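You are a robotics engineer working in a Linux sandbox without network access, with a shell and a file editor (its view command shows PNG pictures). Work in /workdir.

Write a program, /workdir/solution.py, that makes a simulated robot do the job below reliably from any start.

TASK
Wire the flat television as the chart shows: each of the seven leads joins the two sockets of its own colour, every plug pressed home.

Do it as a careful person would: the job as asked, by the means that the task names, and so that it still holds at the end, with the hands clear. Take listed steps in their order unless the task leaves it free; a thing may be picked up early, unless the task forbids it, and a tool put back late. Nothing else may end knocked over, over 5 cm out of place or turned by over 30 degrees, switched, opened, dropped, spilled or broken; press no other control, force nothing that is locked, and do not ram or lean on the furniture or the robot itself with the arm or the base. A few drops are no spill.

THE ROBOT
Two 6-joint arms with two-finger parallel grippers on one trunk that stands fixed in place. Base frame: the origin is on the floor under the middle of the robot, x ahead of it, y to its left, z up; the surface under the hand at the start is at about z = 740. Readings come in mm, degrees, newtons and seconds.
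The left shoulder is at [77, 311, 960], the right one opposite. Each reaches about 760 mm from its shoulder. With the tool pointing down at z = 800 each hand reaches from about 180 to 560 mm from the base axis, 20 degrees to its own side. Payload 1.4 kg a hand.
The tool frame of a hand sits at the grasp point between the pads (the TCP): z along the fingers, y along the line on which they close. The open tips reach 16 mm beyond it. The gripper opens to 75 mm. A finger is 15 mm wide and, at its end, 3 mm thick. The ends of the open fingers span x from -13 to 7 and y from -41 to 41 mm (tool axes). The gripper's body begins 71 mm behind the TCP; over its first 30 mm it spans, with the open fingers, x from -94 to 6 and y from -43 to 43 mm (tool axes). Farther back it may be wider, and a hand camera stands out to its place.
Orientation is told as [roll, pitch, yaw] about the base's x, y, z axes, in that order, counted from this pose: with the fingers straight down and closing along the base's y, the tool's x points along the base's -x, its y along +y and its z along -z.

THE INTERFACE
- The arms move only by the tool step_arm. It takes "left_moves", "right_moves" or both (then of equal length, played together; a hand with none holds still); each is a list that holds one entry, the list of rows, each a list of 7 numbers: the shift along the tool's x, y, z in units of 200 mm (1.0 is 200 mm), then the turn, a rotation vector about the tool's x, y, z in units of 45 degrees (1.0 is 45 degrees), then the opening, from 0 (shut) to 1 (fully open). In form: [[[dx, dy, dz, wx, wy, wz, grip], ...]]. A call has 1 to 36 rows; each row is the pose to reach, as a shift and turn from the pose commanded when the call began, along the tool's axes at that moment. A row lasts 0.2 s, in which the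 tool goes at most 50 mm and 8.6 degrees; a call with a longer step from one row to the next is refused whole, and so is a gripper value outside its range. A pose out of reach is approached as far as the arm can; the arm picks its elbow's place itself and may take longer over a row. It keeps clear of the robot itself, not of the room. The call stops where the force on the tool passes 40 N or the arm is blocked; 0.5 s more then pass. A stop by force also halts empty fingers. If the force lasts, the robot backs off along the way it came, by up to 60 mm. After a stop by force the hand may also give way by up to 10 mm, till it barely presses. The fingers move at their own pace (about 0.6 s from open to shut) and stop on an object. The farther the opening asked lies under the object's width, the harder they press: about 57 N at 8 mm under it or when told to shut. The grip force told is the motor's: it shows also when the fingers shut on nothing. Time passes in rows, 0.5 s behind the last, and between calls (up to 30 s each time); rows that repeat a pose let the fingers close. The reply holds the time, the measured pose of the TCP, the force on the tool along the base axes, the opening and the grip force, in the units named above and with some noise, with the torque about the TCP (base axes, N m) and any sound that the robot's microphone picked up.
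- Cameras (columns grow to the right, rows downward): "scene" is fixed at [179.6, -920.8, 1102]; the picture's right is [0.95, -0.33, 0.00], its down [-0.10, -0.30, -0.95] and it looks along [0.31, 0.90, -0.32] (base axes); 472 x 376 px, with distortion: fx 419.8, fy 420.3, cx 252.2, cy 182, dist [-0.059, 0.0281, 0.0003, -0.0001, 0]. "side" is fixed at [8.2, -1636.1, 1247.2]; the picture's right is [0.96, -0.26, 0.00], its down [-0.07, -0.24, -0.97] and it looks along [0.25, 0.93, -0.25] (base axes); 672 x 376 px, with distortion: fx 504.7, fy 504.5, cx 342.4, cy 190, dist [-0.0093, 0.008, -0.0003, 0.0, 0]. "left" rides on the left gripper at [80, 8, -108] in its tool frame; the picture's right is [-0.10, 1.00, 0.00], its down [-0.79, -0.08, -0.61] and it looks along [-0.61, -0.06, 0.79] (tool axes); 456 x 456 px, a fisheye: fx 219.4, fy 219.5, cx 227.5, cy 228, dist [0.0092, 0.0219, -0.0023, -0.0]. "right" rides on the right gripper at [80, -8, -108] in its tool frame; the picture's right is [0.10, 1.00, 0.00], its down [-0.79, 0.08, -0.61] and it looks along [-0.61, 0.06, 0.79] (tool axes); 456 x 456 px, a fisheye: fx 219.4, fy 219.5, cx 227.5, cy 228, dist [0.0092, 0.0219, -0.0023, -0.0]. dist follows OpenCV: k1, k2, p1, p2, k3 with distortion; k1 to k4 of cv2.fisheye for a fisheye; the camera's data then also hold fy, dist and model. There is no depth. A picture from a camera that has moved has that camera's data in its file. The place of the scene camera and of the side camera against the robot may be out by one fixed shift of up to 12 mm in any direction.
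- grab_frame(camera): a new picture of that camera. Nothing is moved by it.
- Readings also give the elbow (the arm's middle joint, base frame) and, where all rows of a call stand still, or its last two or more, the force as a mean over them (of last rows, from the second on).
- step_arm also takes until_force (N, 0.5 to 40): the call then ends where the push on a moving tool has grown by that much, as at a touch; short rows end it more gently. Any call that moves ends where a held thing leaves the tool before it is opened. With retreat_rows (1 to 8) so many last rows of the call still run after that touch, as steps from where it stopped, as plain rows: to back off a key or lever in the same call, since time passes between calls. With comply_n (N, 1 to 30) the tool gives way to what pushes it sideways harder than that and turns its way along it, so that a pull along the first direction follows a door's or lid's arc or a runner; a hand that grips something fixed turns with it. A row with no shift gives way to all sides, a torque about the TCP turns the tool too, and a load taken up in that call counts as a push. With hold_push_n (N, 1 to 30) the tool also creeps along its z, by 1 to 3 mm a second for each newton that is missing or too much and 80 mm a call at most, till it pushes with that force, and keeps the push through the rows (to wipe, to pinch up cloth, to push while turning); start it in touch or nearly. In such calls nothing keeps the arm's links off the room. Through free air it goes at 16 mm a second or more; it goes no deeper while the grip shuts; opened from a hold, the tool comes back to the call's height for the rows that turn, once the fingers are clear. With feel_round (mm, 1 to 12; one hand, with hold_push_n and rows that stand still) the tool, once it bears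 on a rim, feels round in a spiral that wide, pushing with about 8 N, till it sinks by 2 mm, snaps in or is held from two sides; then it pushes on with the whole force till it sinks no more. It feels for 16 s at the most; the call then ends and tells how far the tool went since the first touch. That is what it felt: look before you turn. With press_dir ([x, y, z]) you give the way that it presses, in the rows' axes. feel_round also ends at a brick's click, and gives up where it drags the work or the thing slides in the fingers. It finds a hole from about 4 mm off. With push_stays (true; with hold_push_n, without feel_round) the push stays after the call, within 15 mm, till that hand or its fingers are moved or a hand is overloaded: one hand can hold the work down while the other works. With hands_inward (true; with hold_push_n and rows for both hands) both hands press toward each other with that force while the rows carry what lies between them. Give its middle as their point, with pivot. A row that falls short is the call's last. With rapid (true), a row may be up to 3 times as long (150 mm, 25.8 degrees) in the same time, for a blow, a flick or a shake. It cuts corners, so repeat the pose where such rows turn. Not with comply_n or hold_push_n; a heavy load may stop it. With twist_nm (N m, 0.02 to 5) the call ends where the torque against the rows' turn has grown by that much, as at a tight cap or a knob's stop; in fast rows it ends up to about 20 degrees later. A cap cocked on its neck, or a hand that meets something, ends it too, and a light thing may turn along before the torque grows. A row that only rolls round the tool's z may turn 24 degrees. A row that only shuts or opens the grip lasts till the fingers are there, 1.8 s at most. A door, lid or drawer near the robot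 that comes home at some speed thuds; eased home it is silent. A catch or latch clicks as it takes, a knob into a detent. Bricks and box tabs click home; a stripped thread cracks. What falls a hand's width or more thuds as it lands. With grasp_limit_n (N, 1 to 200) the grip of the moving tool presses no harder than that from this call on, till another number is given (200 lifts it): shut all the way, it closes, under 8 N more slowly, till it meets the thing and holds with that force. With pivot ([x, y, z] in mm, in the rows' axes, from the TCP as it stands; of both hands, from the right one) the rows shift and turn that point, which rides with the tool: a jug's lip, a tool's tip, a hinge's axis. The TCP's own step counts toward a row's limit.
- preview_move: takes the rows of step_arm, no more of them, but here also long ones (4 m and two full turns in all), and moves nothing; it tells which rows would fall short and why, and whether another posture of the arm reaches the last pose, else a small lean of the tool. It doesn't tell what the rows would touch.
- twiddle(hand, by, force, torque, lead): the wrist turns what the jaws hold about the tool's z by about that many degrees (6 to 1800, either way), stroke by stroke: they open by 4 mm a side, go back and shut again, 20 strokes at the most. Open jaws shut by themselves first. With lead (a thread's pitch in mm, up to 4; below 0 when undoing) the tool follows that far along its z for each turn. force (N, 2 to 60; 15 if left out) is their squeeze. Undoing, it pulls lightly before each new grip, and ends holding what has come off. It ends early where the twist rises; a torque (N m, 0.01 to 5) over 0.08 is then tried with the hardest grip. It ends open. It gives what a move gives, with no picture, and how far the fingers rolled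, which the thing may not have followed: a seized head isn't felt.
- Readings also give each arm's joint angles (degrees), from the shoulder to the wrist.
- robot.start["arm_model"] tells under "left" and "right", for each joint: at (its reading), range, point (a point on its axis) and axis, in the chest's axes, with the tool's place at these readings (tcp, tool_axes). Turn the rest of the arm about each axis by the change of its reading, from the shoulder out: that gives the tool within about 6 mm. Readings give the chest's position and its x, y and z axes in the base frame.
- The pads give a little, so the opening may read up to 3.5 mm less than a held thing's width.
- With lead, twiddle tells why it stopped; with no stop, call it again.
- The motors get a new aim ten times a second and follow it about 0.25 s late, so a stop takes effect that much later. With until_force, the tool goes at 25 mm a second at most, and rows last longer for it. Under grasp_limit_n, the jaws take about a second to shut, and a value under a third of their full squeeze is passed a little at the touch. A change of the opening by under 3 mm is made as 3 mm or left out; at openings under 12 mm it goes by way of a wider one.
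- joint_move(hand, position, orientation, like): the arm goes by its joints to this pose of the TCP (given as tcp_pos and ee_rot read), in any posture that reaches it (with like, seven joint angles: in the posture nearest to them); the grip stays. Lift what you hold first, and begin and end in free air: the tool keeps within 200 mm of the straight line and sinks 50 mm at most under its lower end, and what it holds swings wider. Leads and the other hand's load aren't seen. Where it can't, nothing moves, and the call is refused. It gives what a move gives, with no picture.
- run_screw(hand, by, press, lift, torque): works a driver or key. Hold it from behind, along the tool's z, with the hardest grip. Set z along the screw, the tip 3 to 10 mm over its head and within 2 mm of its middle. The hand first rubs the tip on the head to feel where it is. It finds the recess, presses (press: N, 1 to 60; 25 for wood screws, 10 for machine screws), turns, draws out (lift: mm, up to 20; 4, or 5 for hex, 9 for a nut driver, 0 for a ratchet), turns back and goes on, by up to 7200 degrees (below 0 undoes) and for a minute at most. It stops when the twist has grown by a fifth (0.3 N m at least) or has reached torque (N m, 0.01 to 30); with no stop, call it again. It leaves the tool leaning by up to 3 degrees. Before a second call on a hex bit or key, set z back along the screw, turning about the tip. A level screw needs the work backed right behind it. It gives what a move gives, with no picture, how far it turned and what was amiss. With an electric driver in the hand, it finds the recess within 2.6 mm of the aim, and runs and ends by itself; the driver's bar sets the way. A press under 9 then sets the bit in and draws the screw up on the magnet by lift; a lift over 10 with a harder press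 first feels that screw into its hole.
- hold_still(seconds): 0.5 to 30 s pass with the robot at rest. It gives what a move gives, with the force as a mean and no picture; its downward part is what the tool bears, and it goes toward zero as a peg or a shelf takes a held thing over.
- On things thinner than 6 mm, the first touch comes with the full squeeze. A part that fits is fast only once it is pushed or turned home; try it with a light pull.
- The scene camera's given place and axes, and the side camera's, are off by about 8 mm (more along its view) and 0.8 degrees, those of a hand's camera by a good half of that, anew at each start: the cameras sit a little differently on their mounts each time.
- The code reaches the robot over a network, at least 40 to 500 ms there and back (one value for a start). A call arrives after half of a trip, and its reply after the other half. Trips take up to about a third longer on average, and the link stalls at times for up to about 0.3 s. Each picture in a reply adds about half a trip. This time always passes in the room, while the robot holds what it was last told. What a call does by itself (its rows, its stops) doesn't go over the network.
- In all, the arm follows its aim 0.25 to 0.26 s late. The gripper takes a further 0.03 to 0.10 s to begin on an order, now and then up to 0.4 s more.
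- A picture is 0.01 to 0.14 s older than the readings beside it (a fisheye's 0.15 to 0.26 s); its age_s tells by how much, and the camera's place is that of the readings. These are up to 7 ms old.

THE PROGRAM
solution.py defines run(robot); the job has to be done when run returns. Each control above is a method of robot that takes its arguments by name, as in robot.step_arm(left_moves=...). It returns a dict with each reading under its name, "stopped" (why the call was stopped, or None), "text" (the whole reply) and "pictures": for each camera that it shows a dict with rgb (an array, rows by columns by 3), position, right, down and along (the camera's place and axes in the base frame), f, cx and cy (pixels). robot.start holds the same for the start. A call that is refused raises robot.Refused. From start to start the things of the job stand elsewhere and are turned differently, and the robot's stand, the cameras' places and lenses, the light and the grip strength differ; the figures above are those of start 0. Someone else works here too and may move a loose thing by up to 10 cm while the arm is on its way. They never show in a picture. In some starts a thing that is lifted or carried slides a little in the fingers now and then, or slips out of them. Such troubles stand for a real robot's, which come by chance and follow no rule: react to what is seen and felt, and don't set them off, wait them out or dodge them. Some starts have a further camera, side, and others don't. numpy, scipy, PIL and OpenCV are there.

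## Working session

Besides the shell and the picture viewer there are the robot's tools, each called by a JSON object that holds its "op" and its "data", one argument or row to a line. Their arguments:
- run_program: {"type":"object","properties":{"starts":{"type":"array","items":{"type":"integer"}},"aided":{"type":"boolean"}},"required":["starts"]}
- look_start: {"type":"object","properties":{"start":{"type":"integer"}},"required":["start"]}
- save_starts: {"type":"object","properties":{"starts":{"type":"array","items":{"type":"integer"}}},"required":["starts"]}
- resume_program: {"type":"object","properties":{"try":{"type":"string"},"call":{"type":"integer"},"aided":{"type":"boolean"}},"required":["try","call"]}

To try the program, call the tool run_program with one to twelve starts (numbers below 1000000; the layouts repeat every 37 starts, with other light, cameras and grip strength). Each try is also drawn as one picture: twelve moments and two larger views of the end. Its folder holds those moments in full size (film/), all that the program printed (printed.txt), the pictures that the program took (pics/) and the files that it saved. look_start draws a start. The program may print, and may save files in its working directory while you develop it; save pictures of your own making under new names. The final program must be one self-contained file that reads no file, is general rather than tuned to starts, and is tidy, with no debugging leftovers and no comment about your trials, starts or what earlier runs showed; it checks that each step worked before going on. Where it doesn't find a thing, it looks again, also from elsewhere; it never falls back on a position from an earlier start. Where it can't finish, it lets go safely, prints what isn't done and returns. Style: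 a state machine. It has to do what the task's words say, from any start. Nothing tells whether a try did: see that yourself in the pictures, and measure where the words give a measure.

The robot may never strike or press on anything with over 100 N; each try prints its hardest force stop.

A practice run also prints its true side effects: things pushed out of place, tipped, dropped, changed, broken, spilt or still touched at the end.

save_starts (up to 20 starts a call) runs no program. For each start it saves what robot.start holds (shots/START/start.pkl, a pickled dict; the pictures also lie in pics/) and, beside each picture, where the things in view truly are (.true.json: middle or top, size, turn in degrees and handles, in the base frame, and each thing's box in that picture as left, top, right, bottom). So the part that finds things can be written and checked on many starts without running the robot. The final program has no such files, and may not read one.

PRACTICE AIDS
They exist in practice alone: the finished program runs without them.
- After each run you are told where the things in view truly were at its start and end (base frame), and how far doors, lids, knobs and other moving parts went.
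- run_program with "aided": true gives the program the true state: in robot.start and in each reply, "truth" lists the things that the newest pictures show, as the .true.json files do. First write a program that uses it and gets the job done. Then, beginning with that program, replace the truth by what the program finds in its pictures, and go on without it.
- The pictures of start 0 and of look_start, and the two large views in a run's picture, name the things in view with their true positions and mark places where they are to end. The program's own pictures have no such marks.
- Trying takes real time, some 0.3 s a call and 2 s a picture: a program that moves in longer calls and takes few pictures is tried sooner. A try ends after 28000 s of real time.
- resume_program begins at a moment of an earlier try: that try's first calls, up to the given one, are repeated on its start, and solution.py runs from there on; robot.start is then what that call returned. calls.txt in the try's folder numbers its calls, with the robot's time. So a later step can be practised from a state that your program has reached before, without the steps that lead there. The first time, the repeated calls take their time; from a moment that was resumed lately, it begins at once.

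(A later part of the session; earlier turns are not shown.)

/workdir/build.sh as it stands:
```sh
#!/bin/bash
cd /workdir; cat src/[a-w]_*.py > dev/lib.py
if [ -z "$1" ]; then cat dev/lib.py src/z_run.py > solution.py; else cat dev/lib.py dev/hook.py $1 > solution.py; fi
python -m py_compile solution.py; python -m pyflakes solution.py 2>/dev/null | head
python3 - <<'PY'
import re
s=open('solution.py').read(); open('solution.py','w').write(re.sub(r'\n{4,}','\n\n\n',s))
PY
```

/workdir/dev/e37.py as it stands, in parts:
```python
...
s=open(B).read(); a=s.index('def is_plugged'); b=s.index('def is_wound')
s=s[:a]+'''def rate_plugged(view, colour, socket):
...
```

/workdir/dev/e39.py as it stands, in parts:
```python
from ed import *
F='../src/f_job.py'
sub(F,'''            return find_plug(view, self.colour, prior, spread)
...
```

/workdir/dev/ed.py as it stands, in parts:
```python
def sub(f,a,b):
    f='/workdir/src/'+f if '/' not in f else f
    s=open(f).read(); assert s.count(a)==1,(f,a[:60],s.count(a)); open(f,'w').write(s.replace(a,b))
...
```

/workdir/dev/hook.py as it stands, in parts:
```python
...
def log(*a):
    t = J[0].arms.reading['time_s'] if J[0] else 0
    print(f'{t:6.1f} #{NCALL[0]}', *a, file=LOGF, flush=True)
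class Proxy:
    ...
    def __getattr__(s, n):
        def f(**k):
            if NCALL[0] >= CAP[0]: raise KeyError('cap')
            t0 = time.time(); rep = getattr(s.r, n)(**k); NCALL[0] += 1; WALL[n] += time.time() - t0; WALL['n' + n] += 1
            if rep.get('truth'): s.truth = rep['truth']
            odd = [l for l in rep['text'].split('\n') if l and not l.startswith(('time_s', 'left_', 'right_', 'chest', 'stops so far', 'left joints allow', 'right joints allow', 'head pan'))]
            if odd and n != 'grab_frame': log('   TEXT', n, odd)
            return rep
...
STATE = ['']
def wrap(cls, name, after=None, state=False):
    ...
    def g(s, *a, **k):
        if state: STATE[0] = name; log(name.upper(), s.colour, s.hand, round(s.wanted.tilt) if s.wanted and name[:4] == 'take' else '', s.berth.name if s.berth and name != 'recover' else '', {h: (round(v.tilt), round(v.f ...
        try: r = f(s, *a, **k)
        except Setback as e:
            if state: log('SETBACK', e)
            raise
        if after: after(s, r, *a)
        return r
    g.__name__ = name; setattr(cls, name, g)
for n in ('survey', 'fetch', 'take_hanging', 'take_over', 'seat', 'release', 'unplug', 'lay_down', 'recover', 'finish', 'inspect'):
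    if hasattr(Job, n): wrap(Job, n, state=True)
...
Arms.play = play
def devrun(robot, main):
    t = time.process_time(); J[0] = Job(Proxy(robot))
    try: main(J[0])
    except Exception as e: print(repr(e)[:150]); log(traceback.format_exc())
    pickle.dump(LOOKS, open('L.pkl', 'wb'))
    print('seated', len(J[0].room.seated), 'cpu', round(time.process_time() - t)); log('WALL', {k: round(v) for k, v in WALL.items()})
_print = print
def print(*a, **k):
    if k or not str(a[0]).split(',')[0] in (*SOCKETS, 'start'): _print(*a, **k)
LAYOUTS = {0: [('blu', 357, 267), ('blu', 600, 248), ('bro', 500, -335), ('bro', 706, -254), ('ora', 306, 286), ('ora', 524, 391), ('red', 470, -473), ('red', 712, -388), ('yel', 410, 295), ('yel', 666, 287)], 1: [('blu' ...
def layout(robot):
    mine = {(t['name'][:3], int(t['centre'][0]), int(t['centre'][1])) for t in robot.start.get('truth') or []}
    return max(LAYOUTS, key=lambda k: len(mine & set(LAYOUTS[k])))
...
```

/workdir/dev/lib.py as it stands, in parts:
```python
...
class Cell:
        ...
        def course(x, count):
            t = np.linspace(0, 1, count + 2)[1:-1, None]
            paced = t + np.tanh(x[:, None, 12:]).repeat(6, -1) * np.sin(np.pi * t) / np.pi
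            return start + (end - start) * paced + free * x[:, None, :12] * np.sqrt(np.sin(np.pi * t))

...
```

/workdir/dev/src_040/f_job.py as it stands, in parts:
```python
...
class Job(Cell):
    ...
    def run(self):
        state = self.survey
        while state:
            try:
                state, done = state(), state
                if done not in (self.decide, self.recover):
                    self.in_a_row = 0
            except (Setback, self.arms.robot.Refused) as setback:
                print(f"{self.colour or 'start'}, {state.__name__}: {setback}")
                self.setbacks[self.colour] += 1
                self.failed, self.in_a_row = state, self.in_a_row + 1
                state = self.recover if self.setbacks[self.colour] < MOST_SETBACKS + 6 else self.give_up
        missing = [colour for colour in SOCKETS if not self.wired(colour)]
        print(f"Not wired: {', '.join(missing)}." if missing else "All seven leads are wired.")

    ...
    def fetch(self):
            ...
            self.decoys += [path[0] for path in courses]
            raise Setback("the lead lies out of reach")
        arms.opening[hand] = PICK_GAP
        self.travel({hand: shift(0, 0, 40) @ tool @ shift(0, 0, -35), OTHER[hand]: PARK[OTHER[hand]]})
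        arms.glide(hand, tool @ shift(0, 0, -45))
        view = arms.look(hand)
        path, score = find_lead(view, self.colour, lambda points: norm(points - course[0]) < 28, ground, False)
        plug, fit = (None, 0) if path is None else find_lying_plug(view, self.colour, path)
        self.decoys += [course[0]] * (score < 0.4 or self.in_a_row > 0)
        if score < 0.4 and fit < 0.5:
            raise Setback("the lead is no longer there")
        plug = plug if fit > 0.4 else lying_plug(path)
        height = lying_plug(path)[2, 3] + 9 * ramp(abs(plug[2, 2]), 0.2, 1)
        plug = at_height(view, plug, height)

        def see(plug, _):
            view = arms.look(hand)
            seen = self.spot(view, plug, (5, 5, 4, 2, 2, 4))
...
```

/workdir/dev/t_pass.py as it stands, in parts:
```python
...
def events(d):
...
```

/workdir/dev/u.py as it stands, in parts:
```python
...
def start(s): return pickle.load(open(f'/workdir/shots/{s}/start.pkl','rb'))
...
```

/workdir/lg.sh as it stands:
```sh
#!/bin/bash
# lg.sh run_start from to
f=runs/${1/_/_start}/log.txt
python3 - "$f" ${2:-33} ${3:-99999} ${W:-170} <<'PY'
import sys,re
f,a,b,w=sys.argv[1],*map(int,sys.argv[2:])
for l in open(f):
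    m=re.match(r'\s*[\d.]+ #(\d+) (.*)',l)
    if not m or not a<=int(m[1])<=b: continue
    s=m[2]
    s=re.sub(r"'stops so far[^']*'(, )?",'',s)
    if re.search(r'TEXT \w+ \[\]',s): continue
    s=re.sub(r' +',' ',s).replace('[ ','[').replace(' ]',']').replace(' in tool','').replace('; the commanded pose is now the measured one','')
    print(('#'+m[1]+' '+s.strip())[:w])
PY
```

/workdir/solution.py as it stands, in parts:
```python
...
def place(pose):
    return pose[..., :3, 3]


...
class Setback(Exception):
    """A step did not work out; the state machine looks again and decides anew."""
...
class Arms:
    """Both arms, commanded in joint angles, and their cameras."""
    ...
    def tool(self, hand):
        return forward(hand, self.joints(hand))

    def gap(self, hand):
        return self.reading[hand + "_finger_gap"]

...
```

```bash
cd /workdir/dev && python --version && python - <<'E'
from ed import sub
sub('../src/f_job.py', """        self.decoys += [course[0]] * (score < 0.4 or self.in_a_row > 0)
""", """        if score < 0.4 or self.in_a_row:
            self.decoys.append(course[0])
""")
E
cd .. && cat src/c_plan.py; ls; ls runs 2>/dev/null | tail -3; python -c "import coverage" 
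```

```text
Python 3.13.15
# ---------------------------------------------------------------- planning

# Balls (x, y, z, radius) that stand for a hand; a finger's y counts from its pad.
FINGER_BALLS = np.array([(3, 2, 12, 4), (-4, 2, 11, 4), (2, 3, 0, 5), (-14, 3, -1, 5), (0, 6, -17, 7),
                         (-28, 6, -18, 7), (-4, 10, -38, 11), (-46, 9, -40, 10), (-7, 14, -60, 15),
                         (-45, 14, -60, 15), (-78, 12, -62, 14)])
BODY_BALLS = np.array([*((x, y, -86, 19) for x in (-77, -44, -11) for y in (-26, 26)), (-44, 0, -122, 34),
                       (10, 0, -128, 9), (35, 0, -128, 9), (60, 0, -128, 9), (90, 0, -125, 21)])
RADII = np.r_[FINGER_BALLS[:, 3].repeat(2), BODY_BALLS[:, 3], 40, 38, 45, 42, 42, 45, 50, 45]
FINGERS, HAND = 2 * len(FINGER_BALLS), 2 * len(FINGER_BALLS) + len(BODY_BALLS)
CAMERA = np.array([80.0, 0, -108])
# Where a hanging lead would meet the fingers' roots or the gripper's body, or pass on the wrong side of them.
BEHIND_FINGERS = (-94, -300, -400), (300, 300, -71)
STAND = (-200, -435, 0), (168, 435, 846)


def lack(value, wanted):
    """0 where a value is as large as wanted, 1 where it is zero, and more below that."""
    return np.square(np.maximum(wanted - value, 0) / wanted)


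def optimise(cost, centre, spread, count=400):
    """The cheapest vector that random search finds round a centre, and its cost; cost takes a stack of them."""
    elite = np.array([centre])
    for width, size in ((1.2, 2 * count), *((width, count // 2) for width in (0.5, 0.3, 0.17, 0.09, 0.04))):
        noise = RANDOM.normal(size=(size, len(centre))) * RANDOM.uniform(0.2, 1.3, (size, 1))
        x = np.vstack([elite, elite[RANDOM.integers(len(elite), size=size)] + noise * width * spread])
        costs = cost(x)
        elite = x[np.argsort(costs)[:max(2, int(20 * width))]]
    return elite[0], float(costs.min())


def best_of(rate, starts, spread, count):
    """What rate tells of the cheapest vector that is found from several starts; it tells the cost first."""
    x, _ = min((optimise(lambda x: rate(x)[0], start, spread, count) for start in starts), key=lambda found: found[1])
    return [part[0] for part in rate(x[None])]


class Posture:
    """An arm at a stack of joint angles, as balls."""

    def __init__(self, hand, q, gap, margin=None):
        joints, self.tool = joint_frames(hand, q)
        self.hand, self.q = hand, q
        self.margin = np.minimum(q - JOINT_LOW, JOINT_HIGH - q).min(-1) if margin is None else margin
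        fingers = (FINGER_BALLS[:, None, :3] + [0, gap / 2, 0]) * [[1, 1, 1], [1, -1, 1]]
        (shoulder, _), (elbow, _), (knuckle, _), (wrist, axis) = joints[1:5]
        forearm = [knuckle + t * (elbow - knuckle) for t in np.linspace(0, 1, 5)]
        links = [wrist, wrist + 74 * SIDE[hand] * axis, *forearm, (shoulder + elbow) / 2]
        self.balls = np.concatenate([put(self.tool, np.vstack([*fingers, BODY_BALLS[:, :3]])), np.stack(links, -2)], -2)
        self.root = np.stack([shoulder * [0, 0, 1] + [60, 300 * SIDE[hand], -z] for z in (70, 0)]
                             + [shoulder + t * (elbow - shoulder) for t in (0.2, 0.45, 0.7)], -2)

    @classmethod
    def at(cls, hand, pose, gap):
        q, margin = inverse(hand, pose)
        return cls(hand, q, gap, margin)

    def distance(self, points, radii, skip=0, until=None):
        """The least distance to other balls, from a range of its own."""
        own = self.balls[..., skip:until, :]
        squares = (np.square(own).sum(-1)[..., None] + np.square(points).sum(-1)[..., None, :]
                   - 2 * own @ np.swapaxes(points, -1, -2))
        return (np.sqrt(np.maximum(squares, 0)) - RADII[skip:until, None] - radii).min((-1, -2))

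    def crowding(self, other, room=35):
        """The cost of being near the other arm."""
        return 3 * lack(self.distance(other.balls, RADII), room)

    def jostling(self, other):
        """The same, for hands whose fingers are to meet."""
        distances = self.distance(other.balls, RADII, FINGERS), other.distance(self.balls, RADII, FINGERS)
        return 3 * lack(np.minimum(*distances), 25)


def cable_length(colour):
    return LEAD_LENGTH[colour] - 7 - 2 * PLUG_BACK


def cable_curve(start, out, end, back, count=9):
    """Points on a slack cable that leaves its two ends in these directions; a shorter one bends it sooner."""
    start, out, end, back = np.broadcast_arrays(start, out, end, back)
    handle = 25 + 0.3 * norm(end - start)[..., None]
    t = np.linspace(0, 1, count)[:, None]
    weights = np.hstack([(1 - t) ** 3, 3 * t * (1 - t) ** 2, 3 * t ** 2 * (1 - t), t ** 3])
    return weights @ np.stack([start, start + handle * out, end + handle * back, end], -2)


def curve_length(points):
    return norm(np.diff(points, axis=-2)).sum(-1)


def box_distance(points, low, high):
    outside = np.maximum(np.subtract(low, points), points - high)
    return norm(np.maximum(outside, 0)) + np.minimum(outside.max(-1), 0)


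class Room:
    """What stands about: the table, the robot's stand, the television with its seated plugs, and the chart."""

    def __init__(self):
        self.tv, self.seated = tv_guess(420, 50, 0), set()

    def socket(self, colour, index):
        return self.tv @ shift(*SOCKETS[colour][index], 0)

    def local(self, points):
        return (points - place(self.tv)) @ self.tv[:3, :3]

    def off_tv(self, points):
        """How far points lie beside the television, seen from above."""
        return box_distance(self.local(points)[..., :2], (-118, -206), (138, 206))

    def on_table(self, points):
        """Whether points lie beside the television and the chart."""
        x, y, _ = np.moveaxis(self.local(points), -1, 0)
        return (self.off_tv(points) > 4) & ((x < 165) | (np.abs(y) > 300)) & (points[..., 0] < 800)

    def ground(self, points):
        """Points set down on the table or the television, as a cable drapes over the two."""
        return flat_ground(points) + (SOCKET_TOP - 13 - TABLE_Z) * ramp(self.off_tv(points), 45, 5)[..., None] * Z

    def clearance(self, points, table=True):
        local = self.local(points)
        chart = np.maximum(0.94 * (185 + 0.35 * local[..., 2] - local[..., 0]), np.abs(local[..., 1]) - 290)
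        tv, trunk = box_distance(local, (-118, -206, -99), (138, 206, -3)), norm(points[..., :2] - [-20, 0]) - 60
        return np.minimum.reduce([points[..., 2] - TABLE_Z * table, tv, chart, box_distance(points, *STAND), trunk])

    def before_chart(self, eye, points):
        """How surely points show against the chart (0 to 1)."""
        x, y, _ = np.moveaxis(self.local(points), -1, 0)
        ahead, aside, _ = np.moveaxis(self.local(points) - self.local(eye), -1, 0)
        return ramp(np.abs(y + (230 - x) * aside / np.maximum(ahead, 1)), 380, 280)

    def plugs(self, sockets):
        return put(self.tv, [(*SOCKETS[colour][index], z) for colour, index in sockets for z in (10, 24)])

    def arches(self, sockets):
        """Points on the cables that run between these sockets."""
        ends = [put(self.tv, [(*xy, 20) for xy in SOCKETS[colour]])
                for colour, index in sockets if index and (colour, 0) in sockets]
        return np.vstack([0 * Z, *(cable_curve(a, 1.4 * Z, b, 1.4 * Z)[1:-1] for a, b in ends)])

    def headroom(self, points):
        """The clearance from the wired cables as well."""
        return np.minimum(self.clearance(points), norm(points[..., None, :] - self.arches(self.seated)).min(-1))

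    def tangle(self, posture, sockets, skip=0, room=28):
        """The cost of being near the plugs in these sockets and near the cables between them."""
        if not sockets:
            return 0
        return (3 * lack(posture.distance(self.plugs(sockets), 10, skip), 12)
                + 1.2 * np.minimum(lack(posture.distance(self.arches(sockets), 3), room), 3))

    def strain(self, posture, room=30, skip=0):
        """The cost of a posture: near a joint's limit, near straight, or nearer than room to anything.

        Fingers that are at work on something are skipped, and their hand may come closer to the cables.
        """
        clearance = (self.clearance(posture.balls) - RADII)[..., skip:].min(-1)
        base = np.minimum(posture.distance(posture.root[..., :2, :] * [1, -1, 1], 60),
                          posture.distance(posture.root, np.array([60, 60, 42, 42, 42]), until=HAND))
        limits = 3 * lack(posture.margin, 9) + 0.5 * lack(posture.q[..., 2] - JOINT_LOW[2], 35)
        return (limits + 3 * lack(clearance, room) + 3 * lack(base, 30)
                + self.tangle(posture, self.seated, skip, 28 if skip else 48))


# ---------------------------------------------------------------- how plugs are held and seated

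STEEP_TILT, FLAT_TILT, EASY_TILT, TONGUE_TILT = 40, 52, 64, -90
LEAN, SIDE_LEAN, HOVER = 14.0, 12.0, 100.0
BEND, PICK_GAP, PASS_GAP, TAKE_GAP = 25.0, 26.0, 36.0, 44.0
JOINT_STIFFNESS = np.array([80.0, 80, 80, 10, 10, 10])


class Hold:
    """How a hand holds a plug: the plug's pose in the tool's frame, and the tilt of its axis against the fingers.

    A plug is seated with a hold on its body.  The other hand can take it from there by its tongue, and hand it back.
    A hold may prove unfit to "seat" the plug, to "pass" it on, or to "hang" the lead from.
    """

    def __init__(self, plug, unfit=()):
        self.plug, self.unfit = plug, unfit
        self.tilt = np.degrees(np.arctan2(plug[0, 2], plug[2, 2]))
        self.wide = abs(roll_between(turn(Y, self.tilt), plug)) < 45
        self.front = put(inv(plug), [FINGER[3]])[0, 2]
        self.part = "body" if 0 < self.tilt < 105 and self.front < 11 else None
        if self.tilt < 0 and self.front > 6.5:
            self.part = "tongue"

    @classmethod
    @cache
    def usual(cls, wide, tilt):
        slant = abs(tilt - TONGUE_TILT)
        steepness = ramp(abs(tilt), 90, FLAT_TILT)
        middle = (17 + slant / 10, 0, 7.5) if slant < 12 else (2 + 1.5 * steepness, 0, 10.5 + 2 * steepness)
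        return cls(shift(middle) @ turn(Y, tilt) @ turn(Z, 0 if wide else 90))

    def squared(self, wide):
        """This hold once the pads have shut flat on the plug."""
        return Hold(shift(place(self.plug) * [1, 0, 1]) @ turn(Y, self.tilt) @ turn(Z, 0 if wide else 90))

    def unfit_to(self, *uses):
        return Hold(self.plug, self.unfit + uses)

    def suits(self, wanted, slack=0):
        """Whether this hold does for the one that is wanted."""
        aside = norm(place(inv(wanted.plug) @ self.plug)[:2])
        if "seat" in self.unfit or self.part != wanted.part or aside > 7 + slack:
            return False
        if self.part == "tongue":
            return self.front < 15
        return (self.wide == wanted.wide and -3 - slack < self.front < 8.5 + slack
                and 0.7 < self.tilt / wanted.tilt < 1.2 + slack / 20)

    def fills(self, gap):
        """Whether the fingers' gap is what it should be with this hold."""
        low = (10 if self.wide else 4.2) if self.part == "tongue" else (13.6 if self.wide else 10.5)
        return low < gap < (16.8 if self.wide else 13.6)

    def outlet(self, tool):
        """Where the cable leaves the plug, and in which direction."""
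        plug = tool @ self.plug
        return place(plug) - PLUG_BACK * plug[..., :3, 2], -plug[..., :3, 2]

    def draping(self, tool):
        """The cost of an attitude in which the cable has to bend far, or would come to rest on the hand."""
        up, angle = tool[..., 2, :3], np.radians(abs(self.tilt) - 10)
        clear = up @ [np.sign(self.tilt) * np.cos(angle), 0, -np.sin(angle)]
        clear = clear + np.clip((abs(self.tilt) - FLAT_TILT) / 55, 0, 0.7)
        return lack(clear, 0.7) + 0.15 * np.square(up[..., 1]) + 0.25 * lack(1 - self.outlet(tool)[1][..., 2], 1)

    def winding(self, tool, end):
        """The cost of the cable's other end lying behind the fingers, so that it might wind round one (0 to 1)."""
        x, _, z = np.moveaxis(unit(put(inv(tool), end[..., None, :])[..., 0, :] - place(self.plug)), -1, 0)
        x = x * np.sign(self.tilt)
        behind = np.clip(np.arctan2(z, x), -np.pi / 2, 0.17)
        return np.square(ramp(x * np.cos(behind) + z * np.sin(behind), 0.62, 1))

    def far(self, tool, colour):
        """The far plug's pose when it hangs free."""
        start, way = self.outlet(tool)
        angle = np.arccos(np.clip(-way[..., 2:], -1, 1))
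        drop = cable_length(colour) + PLUG_BACK - 2 * BEND * (1 - np.cos(angle / 2))
        at = start + unit(way * [1, 1, 0]) * 2 * BEND * np.sin(angle / 2) - drop * Z
        rot = turn(unit(np.cross(way, -Z)), np.degrees(angle[..., 0])) @ tool @ self.plug @ turn(X, 180)
        return frame(rot[..., :3, :3], at)


@cache
def route(holds, goals, kinked, depth=5):
    """How the hands get from their holds to seating the plugs: the effort, and the take that comes first, if any.

    A goal is the hand and the hold that seat a plug.  A take is (hand, hold, hanging): that hand takes the plug that
    hangs from the other hand, or the one in its fingers.
    """
    if not goals:
        return 0, None
    routes, loose, easy = [(np.inf, None)], len(goals) == 2, Hold.usual(False, EASY_TILT)
    for hand, own, offered in zip(HANDS, holds, holds[::-1]):
        takes, body = [], dict(goals[::-1]).get(hand, easy)
        hangs = loose and offered and "hang" not in offered.unfit
        if hand == goals[0][0] and own and own.suits(body) and (hangs or not loose):
            routes.append((route((None, offered)[::SIDE[hand]], goals[1:], kinked, 2)[0], None))
        if offered and offered.part and "pass" not in offered.unfit:
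            other_part = body if offered.part == "tongue" else Hold.usual(True, TONGUE_TILT)
            takes.append((0.2 if loose else 0.25, other_part, None))
        if hangs:
            takes.append((0.35 + 0.3 * kinked, easy, offered))
        if hangs and body.tilt > STEEP_TILT + 1:
            takes.append((0.4 + 0.9 * kinked, body, offered))
        for effort, hold, kept in takes if depth else ():
            rest = route((hold, kept)[::SIDE[hand]], goals, kinked, depth - 1)[0]
            routes.append((effort + 0.15 * bool(own) + rest, (hand, hold, bool(kept))))
    return min(routes, key=lambda way: way[0])


def pressing(hand, q, point, force):
    """How far the joints' aims have to lead for a force at a point."""
    return np.degrees(force @ jacobian(hand, q, point)[:3] / JOINT_STIFFNESS)


class Berth:
    """One way for a hand to seat a plug: the socket, the hand's heading on the television, and its tilt."""

    def __init__(self, hand, colour, index, yaw, tilt):
        self.hand, self.colour, self.index, self.yaw = hand, colour, index, yaw
        self.key, self.hold = (colour, index), Hold.usual(yaw == 0, tilt)
        self.steep = tilt < FLAT_TILT
        self.name = hand, self.key, yaw, self.steep

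    def mouth(self, tv):
        """The middle of the socket's mouth, with x along the hand's heading."""
        return tv @ shift(*SOCKETS[self.colour][self.index], 0) @ turn(Z, self.yaw)

    def plug(self, tv, tip, lean=0.0, side=0.0, spin=0.0):
        """The plug's pose with its tip here, leaning away from the hand and to the left, and spun about its axis."""
        return (self.mouth(tv) @ shift(tip) @ turn(Y, lean) @ turn(X, -side) @ DOWN
                @ turn(Z, spin + (0 if self.hold.wide else 90)) @ shift(0, 0, -PLUG_TIP))

    def seated(self, tv):
        return self.plug(tv, (SEAT_HEIGHT - PLUG_TIP) * Z)

    def postures(self, tv, side=0.0):
        """The arm with the plug home, at the socket's mouth, and above it."""
        plugs = [self.seated(tv), self.plug(tv, 3 * Z, LEAN, side), self.plug(tv, HOVER * Z, LEAN, side)]
        return Posture.at(self.hand, np.array(plugs) @ inv(self.hold.plug), 22)

    def aims(self, tv, forces, *leans):
        """The postures to which the arm is told to go for these forces, given along the mouth's axes."""
        q, mouth = inverse(self.hand, self.plug(tv, -3 * Z, *leans) @ inv(self.hold.plug))[0], self.mouth(tv)
        return Posture(self.hand, q + pressing(self.hand, q, place(mouth), np.array(forces) @ mouth[:3, :3].T), 22)

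    def refusal(self, tv, forces, *leans):
        """The cost of aims for these forces that lie beyond a joint's limit or in the robot's stand."""
        aims = self.aims(tv, forces, *leans)
        return lack(aims.margin, 4) + 2 * lack((box_distance(aims.balls, *STAND) - RADII).min(-1), 26)

    def thrust(self, tv):
        """The cost, and the force for each newton of pressing down; near the stand it has to slant away from that."""
        slants = np.linspace(0, 0.5, 11)
        forces = (slants[:, None] * X - Z) @ self.mouth(tv)[:3, :3]
        costs = self.refusal(tv, np.array([18, 28])[:, None, None] * forces).max(0) + np.square(slants)
        return costs.min(), forces[costs.argmin()]

    def cornering(self, side):
        """The forces that slide the tongue's low corner across the slot, and then along it into its corner."""
        return ((8, 3 * side, -8), (3, 8 * side, -10)) if self.hold.wide else ((3, 7 * side, -8), (9, 2 * side, -10))

    def sides(self, room):
        """The ways in which the plug can lean aside as it enters, from the best on."""
        costs = {side: room.strain(self.postures(room.tv, side), 10, FINGERS)[1] - 1e-4 * side * self.yaw
                 + self.refusal(room.tv, self.cornering(np.sign(side)), LEAN, side).max()
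                 for side in (SIDE_LEAN, -SIDE_LEAN)}
        return [side for side in sorted(costs, key=costs.get) if costs[side] < min(costs.values()) + 0.6]

    def cost(self, room):
        return (room.strain(self.postures(room.tv), 3, FINGERS).max() + self.thrust(room.tv)[0]
                + 0.25 * self.hold.wide + 0.5 * self.steep)


def wirings(room, colour):
    """The ways to wire a lead from the cheapest on, each (cost, first berth, second berth).

    It is easier with a plug in each hand; where only one hand reaches the sockets, the other feeds it the lead.
    """
    berths = [Berth(hand, colour, index, yaw, tilt)
              for hand, index, yaw, tilt in product(HANDS, (0, 1), (-90, 0, 90), (FLAT_TILT, STEEP_TILT))]
    costs, ways = {berth: berth.cost(room) for berth in berths}, []
    for second in (berth for berth in berths if berth.key not in room.seated):
        other = colour, 1 - second.index
        ahead = unit(place(inv(second.mouth(room.tv)) @ room.socket(*other)))[0]
        cost = costs[second] + room.tangle(second.postures(room.tv), {other}).max() + 0.4 * max(0.2 - ahead, 0)
        for first in (berth for berth in berths if berth.key == other):
            if first.hand == second.hand or not (first.steep or second.steep):
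                feeding = (0.15 + 0.5 * first.steep) * (first.hand == second.hand and other not in room.seated)
                ways.append((cost + feeding + costs[first], first, second))
    return sorted(ways, key=lambda way: way[0])


def plan_order(room):
    """The leads' order, so that the hands stay clear of what is wired."""
    options = {}
    for colour in SOCKETS:
        options[colour] = []
        for cost, first, second in wirings(room, colour)[:20]:
            postures = [berth.postures(room.tv) for berth in (first, second)]
            clash = {other: sum(room.tangle(posture, {(other, 0), (other, 1)}).max() for posture in postures)
                     for other in SOCKETS if other != colour}
            options[colour].append((cost, clash))
    plans = {frozenset(): (0.0, [])}
    for _ in SOCKETS:
        longer = {}
        for done, (total, steps) in plans.items():
            for colour in (colour for colour in SOCKETS if colour not in done):
                for cost, clash in options[colour]:
                    cost += total + sum(clash[other] for other in done)
                    if cost < longer.get(done | {colour}, (np.inf,))[0]:
                        longer[done | {colour}] = cost, steps + [colour]
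        plans = longer
    return plans[frozenset(SOCKETS)][1]


__pycache__
build.sh
dev
l2.sh
lg.sh
log.txt
pics
runs
shots
sm.py
solution.py
src
start0
up.py
v
041_start29
041_start30
041_start31Traceback (most recent call last):
  File "<string>", line 1, in <module>
    import coverage
ModuleNotFoundError: No module named 'coverage'
```

```bash
cd /workdir && python - <<'E'
import sys; sys.path.insert(0,'dev')
from ed import sub
sub('src/f_job.py', """            except (Setback, self.arms.robot.Refused) as setback:
""", """            except (Setback, self.arms.robot.Refused, ArithmeticError, LookupError, ValueError) as setback:
""")
sub('dev/hook.py', "raise KeyError('cap')", "raise RuntimeError('cap')")
sub('dev/hook.py', """        except Setback as e:
            if state: log('SETBACK', e)
            raise
""", """        except Setback as e:
            if state: log('SETBACK', e)
            raise
        except (ArithmeticError, LookupError, ValueError) as e:
            if state: log('ERROR', traceback.format_exc()); _print('ERROR', name, repr(e)[:100])
            raise
""")
sub('dev/hook.py', "def devrun(robot, main):\n", """import sys as _sys
COV = set()
def _line(code, n):
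    if code.co_filename == devrun.__code__.co_filename: COV.add(n)
    return _sys.monitoring.DISABLE
def devrun(robot, main):
    try:
        _sys.monitoring.use_tool_id(1, 'cov'); _sys.monitoring.register_callback(1, _sys.monitoring.events.LINE, _line); _sys.monitoring.set_events(1, _sys.monitoring.events.LINE)
    except Exception as e: log('nocov', e)
""")
sub('dev/hook.py', "    pickle.dump(LOOKS, open('L.pkl', 'wb'))\n", "    pickle.dump(LOOKS, open('L.pkl', 'wb')); open('cov.txt', 'w').write(' '.join(map(str, sorted(COV))))\n")
E
cat > dev/x7.py <<'E'
# chaos tests: by layout
CH = np.random.default_rng(5); MODE = [None]; COUNT = Counter()
_play2 = Arms.play
def play2(s, rows, *a):
    _play2(s, rows, *a)
    j = J[0]
    if not j.order or STATE[0] in ('recover', 'release', 'finish', 'lay_down'): return
    if MODE[0] == 'stop' and CH.random() < 0.022:
        log('CHAOS stop'); raise Setback('chaos')
    if MODE[0] == 'drop' and j.holds and CH.random() < 0.02 and COUNT['drop'] < 7:
        h = list(j.holds)[CH.integers(len(j.holds))]
        if s.opening[h] == 0 and place(s.tool(h))[0] > 260 and not (STATE[0] == 'seat' and s.snapped):
            COUNT['drop'] += 1; log('CHAOS drop', h)
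            s.opening[h] = 30; _play2(s, {h: [s.aim[h]] * 6}); s.opening[h] = 0; _play2(s, {h: [s.aim[h]] * 6})
            if s.gap(h) < 5: raise Setback('a move was stopped (chaos: left the tool)')
Arms.play = play2
def run(robot):
    CAP[0] = 1800
    mine = {(t['name'][:3], int(t['centre'][0]), int(t['centre'][1])) for t in robot.start.get('truth') or []}
    k = layout(robot)
    if len(mine & set(LAYOUTS[k])) >= 4: MODE[0] = ('stop', 'drop')[k % 2]; globals()['CH'] = np.random.default_rng(k)
    log('MODE', MODE[0], k)
    devrun(robot, lambda j: j.run())
E
./build.sh dev/x7.py; cp solution.py dev/sol_042.py
```

```text
(no output)
```

{"op": "run_program", "data": {
  "starts": [25,23,1,2,3,4],
  "aided": true
}}

```text
start 25: the program ran to its end; ended at 1664 s after 753 calls; force stops 0; side effects: none; picture: runs/042_start25/film.png
truly, at the start (base frame, mm): brown lead middle [534.0, -329.0, 744.0]; brown plug middle [427.0, -354.0, 748.0], turned -76.0 degrees; brown plug middle [641.0, -302.0, 748.0], turned -76.0 degrees; orange lead middle [352.0, 309.0, 744.0]; orange plug middle [244.0, 254.0, 748.0], turned -63.0 degrees; orange plug middle [460.0, 364.0, 748.0], turned -63.0 degrees; red lead middle [379.0, -425.0, 744.0]; red plug middle [255.0, -455.0, 748.0], turned -76.0 degrees; red plug middle [504.0, -395.0, 748.0], turned -77.0 degrees; blue lead middle [449.0, 260.0, 744.0]; blue plug middle [327.0, 269.0, 748.0], turned -95.0 degrees; blue plug middle [570.0, 250.0, 748.0], turned -95.0 degrees; yellow lead middle [372.0, 240.0, 744.0]; yellow plug middle [251.0, 200.0, 748.0], turned -71.0 degrees; yellow plug middle [493.0, 282.0, 748.0], turned -69.0 degrees; white lead middle [417.0, -311.0, 744.0]
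truly, at the end (base frame, mm): brown lead middle [376.0, 134.0, 823.0]; brown plug middle [428.0, 142.0, 786.0], turned -173.0 degrees; brown plug middle [349.0, 161.0, 786.0], turned -172.0 degrees; orange lead middle [527.0, 100.0, 833.0]; orange plug middle [509.0, 158.0, 786.0], turned 7.0 degrees; orange plug middle [566.0, 68.0, 786.0], turned 7.0 degrees; red lead middle [459.0, 24.0, 825.0]; red plug middle [488.0, -46.0, 786.0], turned -174.0 degrees; red plug middle [474.0, 72.0, 786.0], turned -171.0 degrees; blue lead middle [522.0, -30.0, 810.0]; blue plug middle [572.0, 4.0, 786.0], turned 5.0 degrees; blue plug middle [524.0, -93.0, 786.0], turned 6.0 degrees; yellow lead middle [433.0, -148.0, 824.0]; yellow plug middle [506.0, -155.0, 786.0], turned 8.0 degrees; yellow plug middle [392.0, -192.0, 786.0], turned -175.0 degrees; white lead middle [390.0, 2.0, 815.0]
All seven leads are wired.
seated 14 cpu 166

start 23: the program ran to its end; ended at 2194 s after 944 calls; force stops 2, the hardest at 40 N; side effects: none; picture: runs/042_start23/film.png
truly, at the start (base frame, mm): brown lead middle [487.0, -211.0, 745.0]; brown plug middle [379.0, -234.0, 748.0], turned -81.0 degrees; brown plug middle [593.0, -180.0, 748.0], turned -71.0 degrees; orange lead middle [616.0, 503.0, 744.0]; orange plug middle [500.0, 468.0, 748.0], turned -73.0 degrees; orange plug middle [731.0, 537.0, 748.0], turned -73.0 degrees; red lead middle [577.0, -318.0, 744.0]; red plug middle [451.0, -302.0, 748.0], turned -97.0 degrees; red plug middle [704.0, -335.0, 748.0], turned -97.0 degrees; blue lead middle [491.0, 370.0, 744.0]; blue plug middle [369.0, 361.0, 748.0], turned -86.0 degrees; blue plug middle [612.0, 378.0, 748.0], turned -86.0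 degrees; yellow lead middle [605.0, 411.0, 744.0]; yellow plug middle [490.0, 355.0, 748.0], turned -63.0 degrees; yellow plug middle [724.0, 461.0, 748.0], turned -70.0 degrees; white lead middle [609.0, -208.0, 744.0]
truly, at the end (base frame, mm): brown lead middle [488.0, 235.0, 791.0]; brown plug middle [435.0, 272.0, 786.0], turned 171.0 degrees; brown plug middle [506.0, 233.0, 786.0], turned 170.0 degrees; orange lead middle [614.0, 174.0, 835.0]; orange plug middle [587.0, 225.0, 786.0], turned 173.0 degrees; orange plug middle [617.0, 124.0, 786.0], turned -8.0 degrees; red lead middle [542.0, 97.0, 840.0]; red plug middle [510.0, 34.0, 786.0], turned -8.0 degrees; red plug middle [530.0, 153.0, 786.0], turned -8.0 degrees; blue lead middle [559.0, 31.0, 843.0]; blue plug middle [605.0, 60.0, 786.0], turned -11.0 degrees; blue plug middle [532.0, -21.0, 786.0], turned -9.0 degrees; yellow lead middle [434.0, -47.0, 823.0]; yellow plug middle [497.0, -75.0, 786.0], turned -8.0 degrees; yellow plug middle [377.0, -78.0, 786.0], turned 172.0 degrees; white lead middle [432.0, 92.0, 832.0]
All seven leads are wired.
seated 14 cpu 280

start 1: the program ran to its end; ended at 3206 s after 1435 calls; force stops 3, the hardest at 40 N; side effects: none; picture: runs/042_start1/film.png
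truly, at the start (base frame, mm): brown lead middle [459.0, -244.0, 744.0]; brown plug middle [353.0, -213.0, 748.0], turned -106.0 degrees; brown plug middle [565.0, -275.0, 748.0], turned -106.0 degrees; orange lead middle [474.0, 483.0, 744.0]; orange plug middle [354.0, 487.0, 748.0], turned -96.0 degrees; orange plug middle [595.0, 489.0, 748.0], turned -86.0 degrees; red lead middle [442.0, -355.0, 744.0]; red plug middle [315.0, -370.0, 748.0], turned -83.0 degrees; red plug middle [570.0, -340.0, 748.0], turned -83.0 degrees; blue lead middle [421.0, 333.0, 744.0]; blue plug middle [308.0, 380.0, 748.0], turned -113.0 degrees; blue plug middle [533.0, 285.0, 748.0], turned -113.0 degrees; yellow lead middle [322.0, 399.0, 744.0]; yellow plug middle [194.0, 406.0, 748.0], turned -93.0 degrees; yellow plug middle [450.0, 393.0, 748.0], turned -93.0 degrees; white lead middle [407.0, -151.0, 744.0]
truly, at the end (base frame, mm): brown lead middle [274.0, 221.0, 811.0]; brown plug middle [233.0, 251.0, 786.0], turned -1.0 degrees; brown plug middle [310.0, 225.0, 786.0], turned 2.0 degrees; orange lead middle [426.0, 191.0, 815.0]; orange plug middle [392.0, 231.0, 786.0], turned 2.0 degrees; orange plug middle [439.0, 137.0, 786.0], turned -1.0 degrees; red lead middle [347.0, 90.0, 849.0]; red plug middle [349.0, 29.0, 786.0], turned 1.0 degrees; red plug middle [348.0, 151.0, 786.0], turned 3.0 degrees; blue lead middle [397.0, 24.0, 843.0]; blue plug middle [438.0, 71.0, 786.0], turned -1.0 degrees; blue plug middle [380.0, -19.0, 786.0], turned -1.0 degrees; yellow lead middle [300.0, -122.0, 823.0]; yellow plug middle [238.0, -104.0, 786.0], turned -178.0 degrees; yellow plug middle [356.0, -80.0, 786.0], turned -177.0 degrees; white lead middle [302.0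, 182.0, 787.0]
Not wired: white.
seated 12 cpu 490

start 2: the program ran to its end; ended at 2274 s after 963 calls; force stops 3, the hardest at 40 N; side effects: none; picture: runs/042_start2/film.png
truly, at the start (base frame, mm): brown lead middle [291.0, -249.0, 744.0]; brown plug middle [195.0, -192.0, 748.0], turned -123.0 degrees; brown plug middle [387.0, -302.0, 748.0], turned -120.0 degrees; orange lead middle [419.0, 484.0, 744.0]; orange plug middle [304.0, 448.0, 748.0], turned -72.0 degrees; orange plug middle [534.0, 521.0, 748.0], turned -73.0 degrees; red lead middle [423.0, -359.0, 744.0]; red plug middle [299.0, -326.0, 748.0], turned -105.0 degrees; red plug middle [546.0, -392.0, 748.0], turned -105.0 degrees; blue lead middle [393.0, 283.0, 744.0]; blue plug middle [271.0, 285.0, 748.0], turned -91.0 degrees; blue plug middle [514.0, 280.0, 748.0], turned -91.0 degrees; yellow lead middle [327.0, 366.0, 744.0]; yellow plug middle [200.0, 376.0, 748.0], turned -94.0 degrees; yellow plug middle [455.0, 357.0, 748.0], turned -94.0 degrees; white lead middle [367.0, -230.0, 744.0]
truly, at the end (base frame, mm): brown lead middle [349.0, 163.0, 796.0]; brown plug middle [399.0, 162.0, 786.0], turned -178.0 degrees; brown plug middle [322.0, 189.0, 786.0], turned -179.0 degrees; orange lead middle [505.0, 123.0, 847.0]; orange plug middle [481.0, 168.0, 786.0], turned 1.0 degrees; orange plug middle [528.0, 74.0, 786.0], turned 179.0 degrees; red lead middle [442.0, 21.0, 849.0]; red plug middle [439.0, -33.0, 786.0], turned 1.0 degrees; red plug middle [437.0, 88.0, 786.0], turned 2.0 degrees; blue lead middle [504.0, -43.0, 845.0]; blue plug middle [527.0, 9.0, 786.0], turned -180.0 degrees; blue plug middle [469.0, -82.0, 786.0],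 turned 179.0 degrees; yellow lead middle [370.0, -143.0, 806.0]; yellow plug middle [445.0, -143.0, 786.0], turned -178.0 degrees; yellow plug middle [327.0, -167.0, 786.0], turned 2.0 degrees; white lead middle [444.0, 374.0, 758.0]
Not wired: white.
seated 12 cpu 357

start 3: the program ran to its end; ended at 2198 s after 1049 calls; force stops 0; side effects: none; picture: runs/042_start3/film.png
truly, at the start (base frame, mm): brown lead middle [314.0, -205.0, 744.0]; brown plug middle [206.0, -185.0, 748.0], turned -100.0 degrees; brown plug middle [423.0, -224.0, 748.0], turned -100.0 degrees; orange lead middle [319.0, 539.0, 744.0]; orange plug middle [198.0, 542.0, 748.0], turned -92.0 degrees; orange plug middle [440.0, 535.0, 748.0], turned -92.0 degrees; red lead middle [508.0, -277.0, 744.0]; red plug middle [380.0, -278.0, 748.0], turned -90.0 degrees; red plug middle [636.0, -276.0, 748.0], turned -90.0 degrees; blue lead middle [301.0, 358.0, 744.0]; blue plug middle [180.0, 354.0, 748.0], turned -88.0 degrees; blue plug middle [423.0, 362.0, 748.0], turned -88.0 degrees; yellow lead middle [338.0, 382.0, 744.0]; yellow plug middle [210.0, 389.0, 748.0], turned -93.0 degrees; yellow plug middle [466.0, 374.0, 748.0], turned -93.0 degrees; white lead middle [393.0, -183.0, 744.0]
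truly, at the end (base frame, mm): brown lead middle [326.0, 283.0, 804.0]; brown plug middle [374.0, 263.0, 786.0], turned 178.0 degrees; brown plug middle [299.0, 294.0, 786.0], turned 179.0 degrees; orange lead middle [467.0, 199.0, 822.0]; orange plug middle [456.0, 265.0, 786.0], turned -1.0 degrees; orange plug middle [499.0, 169.0, 786.0], turned -3.0 degrees; red lead middle [401.0, 134.0, 847.0]; red plug middle [404.0, 67.0, 786.0], turned -2.0 degrees; red plug middle [408.0, 188.0, 786.0], turned -1.0 degrees; blue lead middle [442.0, 60.0, 829.0]; blue plug middle [495.0, 104.0, 786.0], turned 178.0 degrees; blue plug middle [433.0, 16.0, 786.0], turned -4.0 degrees; yellow lead middle [340.0, -32.0, 813.0]; yellow plug middle [406.0, -43.0, 786.0], turned 179.0 degrees; yellow plug middle [287.0, -62.0, 786.0], turned 176.0 degrees; white lead middle [315.0, 120.0, 806.0]
All seven leads are wired.
seated 14 cpu 283

start 4: the program ran to its end; ended at 1801 s after 910 calls; force stops 0; side effects: none; picture: runs/042_start4/film.png
truly, at the start (base frame, mm): brown lead middle [494.0, -366.0, 744.0]; brown plug middle [384.0, -377.0, 748.0], turned -84.0 degrees; brown plug middle [604.0, -354.0, 748.0], turned -84.0 degrees; orange lead middle [408.0, 375.0, 744.0]; orange plug middle [297.0, 327.0, 748.0], turned -66.0 degrees; orange plug middle [518.0, 424.0, 748.0], turned -66.0 degrees; red lead middle [600.0, -383.0, 744.0]; red plug middle [472.0, -375.0, 748.0], turned -93.0 degrees; red plug middle [728.0, -390.0, 748.0], turned -93.0 degrees; blue lead middle [506.0, 258.0, 744.0]; blue plug middle [384.0, 263.0, 748.0], turned -93.0 degrees; blue plug middle [627.0, 252.0, 748.0], turned -93.0 degrees; yellow lead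 middle [508.0, 301.0, 744.0]; yellow plug middle [380.0, 311.0, 748.0], turned -100.0 degrees; yellow plug middle [637.0, 297.0, 748.0], turned -95.0 degrees; white lead middle [417.0, -255.0, 744.0]
truly, at the end (base frame, mm): brown lead middle [386.0, 151.0, 830.0]; brown plug middle [434.0, 149.0, 786.0], turned 172.0 degrees; brown plug middle [362.0, 187.0, 786.0], turned 173.0 degrees; orange lead middle [545.0, 107.0, 824.0]; orange plug middle [516.0, 144.0, 786.0], turned 173.0 degrees; orange plug middle [549.0, 44.0, 786.0], turned 170.0 degrees; red lead middle [467.0, 19.0, 822.0]; red plug middle [461.0, 71.0, 786.0], turned -8.0 degrees; red plug middle [445.0, -48.0, 786.0], turned 173.0 degrees; blue lead middle [497.0, -43.0, 814.0]; blue plug middle [538.0, -20.0, 786.0], turned -7.0 degrees; blue plug middle [468.0, -102.0, 786.0], turned -6.0 degrees; yellow lead middle [366.0, -133.0, 823.0]; yellow plug middle [434.0, -158.0, 786.0], turned -6.0 degrees; yellow plug middle [315.0, -165.0, 786.0], turned 173.0 degrees; white lead middle [353.0, -3.0, 838.0]
All seven leads are wired.
seated 14 cpu 230
```

```bash
cd /workdir && cat > dev/cov.py <<'E'
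import sys, glob, ast, dis
src=open(sys.argv[1]).read(); L=src.split('\n'); end=[i for i,l in enumerate(L) if l.startswith('# ---- development hooks')][0]
cov=set()
for r in sys.argv[2:]:
    for f in glob.glob(f'runs/{r}_*/cov.txt'): cov|=set(map(int,open(f).read().split()))
code=compile(src,'s','exec'); lines=set()
def walk(c,top):
    if not top and c.co_flags&1:
        lines.update(n for _,_,n in c.co_lines() if n and n!=c.co_firstlineno)
    for k in c.co_consts:
        if hasattr(k,'co_code'): walk(k,False)
walk(code,True)
for n in sorted(lines-cov):
    if n<end: print(n,L[n-1][:150])
E
ls runs/042_start1; python dev/cov.py dev/sol_042.py 042 | head -120; cat l2.sh; grep -h "SETBACK\|CHAOS\|ERROR" runs/042_start1/log.txt | cut -c1-110 | head -70
```

```text
L.pkl
calls.txt
cov.txt
film
film.png
log.txt
pics
printed.txt
solution.py
396         self.middle, size = (np.array([box[i] for box in boxes], float) for i in (0, 1))
397         self.half = size / 2
398         self.cue = np.array([CUES.index(box[2]) for box in boxes])
399         rows = []
400         for index, (middle, half) in enumerate(zip(self.middle, self.half)):
401             for axis in range(3):
402                 tangent, first, second = np.roll(np.eye(3), -axis, 0)
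403                 count = int(np.ceil((2 * half[axis] - 2) / max(step, half[axis] / 10)))
404                 for a, b in ((1, 1), (1, -1), (-1, 1), (-1, -1)):
405                     normals = a * first, b * second
406                     if half[2] == 0 and min(normals[0][2], normals[1][2]) < 0:
407                         continue
408                     for t in (np.arange(max(count, 0)) + 0.5) / max(count, 1) * 2 - 1:
409                         point = middle + half * (normals[0] + normals[1]) + tangent * t * (half[axis] - 1)
410                         rows.append((*point, *tangent, *normals[0], *normals[1], index))
411         rows = np.array(rows)
412         self.points, self.tangent, self.first, self.second = (rows[:, i:i + 3] for i in (0, 3, 6, 9))
413         self.owner = rows[:, 12].astype(int)
699     z = np.arange(-10, -57, -1.0)
700     y = view.gap / 2 + np.outer((0.3, 0.5, 0.7), np.interp(-z, -FINGER[4:, 2], FINGER[4:, 1]))
701     lines = np.stack(np.broadcast_arrays(6, [y, -y], z), -1)
702     return sample(view.cues, view.project(put(view.tool, lines)), CUES.index(colour)).max(-1).min(-1).max() > 0.6
1734                 self.look_at(hand, (x, 480 * SIDE[hand], TABLE_Z), 330)
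1747             raise Setback("the television was not seen well enough")
1778             return self.lay_down
1840             self.decoys.clear()
1841             raise Setback("the lead was not found")
1974             raise Setback("the plug has slipped out of the fingers")
2005                 break
2007                 self.lower(hand, tool)
2035                     self.let_go(hand, TAKE_GAP)
2046             raise Setback("the hands cannot meet at the held plug")
2072             raise Setback("the plug sits badly in the fingers")
2087                 self.room.tv = self.room.tv @ shift(x, y, 0) @ turn(Z, yaw)
2088                 raise Setback("the television has been moved")
2090             raise Setback("the sockets cannot be made out")
2188                 misses, sides = misses + 1, sides[::-1]
2189                 self.slacken(sides, misses)
2190         raise Setback("the plug does not go in")
2194         hand, helper = self.berth.hand, OTHER[self.berth.hand]
2195         self.arms.sag[hand] = SAG.copy()
2196         for holder, hold in self.holds.items():
2197             if hold.tilt > 0 and is_wound(self.arms.look(holder), self.colour):
2198                 self.holds[holder] = hold.unfit_to("hang")
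2199         if misses > 1:
2200             raise Setback("the hand is held back")
2201         if helper in self.holds:
2202             self.travel({helper: self.plan_escort(self.berth, sides, slack=50)})
2222             arms.glide(hand, foot, low)
2248         arms.glide(hand, tool)
2249         self.let_go(hand, 32)
2250         raise Setback("the plug does not come out")
2256             self.lower(OTHER[hand])
2277             return self.survey if self.in_a_row < 4 else self.finish
2280             self.let_go(min(HANDS, key=lambda hand: (arms.gap(hand) > CABLE_GAP, hand != self.hand)), PASS_GAP)
2333         for hand in HANDS:
2334             with suppress(Setback, self.arms.robot.Refused):
2335                 self.let_go(hand, 26)
2336         with suppress(Setback, self.arms.robot.Refused):
2337             self.finish()
2338         return None
#!/bin/bash
W=${W:-130} ./lg.sh $1 $2 $3 | grep -v "opt \|gripcost\|push ${X:+\|$X}" | sed 's/ err.*$//'
 386.5 #182 CHAOS drop left
 390.5 #184 SETBACK a move was stopped (chaos: left the tool)
 742.2 #349 SETBACK the plug has shifted in the fingers
 771.4 #362 SETBACK the plug has shifted in the fingers
 799.4 #379 SETBACK the plug is not well between the fingers
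 824.9 #396 SETBACK the plug is not well between the fingers
 849.1 #413 SETBACK the plug is not well between the fingers
 873.6 #430 SETBACK the plug is not well between the fingers
 916.6 #453 SETBACK the plug is out of reach
 942.6 #470 SETBACK the plug is not well between the fingers
1019.8 #492 CHAOS drop right
1024.1 #494 SETBACK a move was stopped (chaos: left the tool)
1089.3 #523 CHAOS drop left
1093.7 #525 SETBACK a move was stopped (chaos: left the tool)
1128.6 #541 SETBACK the plug is not well between the fingers
1142.7 #547 SETBACK the plug is out of reach
1174.3 #561 SETBACK the plug is not well between the fingers
1221.2 #580 SETBACK the plug is not well between the fingers
1252.6 #595 SETBACK the plug is not well between the fingers
1290.3 #611 SETBACK the plug is not well between the fingers
1322.0 #626 SETBACK the plug is not well between the fingers
1710.4 #807 CHAOS drop left
1714.8 #809 SETBACK a move was stopped (chaos: left the tool)
1932.5 #909 SETBACK the lead is no longer there
1962.6 #920 SETBACK the lead is no longer there
2024.1 #942 SETBACK the plug is not well between the fingers
2086.7 #966 SETBACK the fingers do not get round the plug
2121.2 #978 SETBACK the lead is no longer there
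2184.5 #1003 SETBACK the fingers do not get round the plug
2247.8 #1026 SETBACK the plug is not well between the fingers
2277.6 #1041 SETBACK the plug is not well between the fingers
2305.8 #1055 SETBACK the plug is not well between the fingers
2338.0 #1069 SETBACK the plug is not well between the fingers
2493.2 #1141 CHAOS drop right
2497.6 #1143 SETBACK a move was stopped (chaos: left the tool)
2603.1 #1196 SETBACK the hands cannot meet at the hanging plug
2639.9 #1210 SETBACK the fingers do not get round the plug
2877.7 #1309 SETBACK the fingers do not get round the plug
2945.8 #1334 SETBACK the plug is not well between the fingers
2978.5 #1345 SETBACK the lead lies out of reach
2990.8 #1351 SETBACK the lead lies out of reach
3052.4 #1375 SETBACK the plug is not well between the fingers
3092.5 #1388 SETBACK the lead is no longer there
3128.2 #1400 SETBACK the lead is no longer there
3156.6 #1410 SETBACK the lead lies out of reach
```

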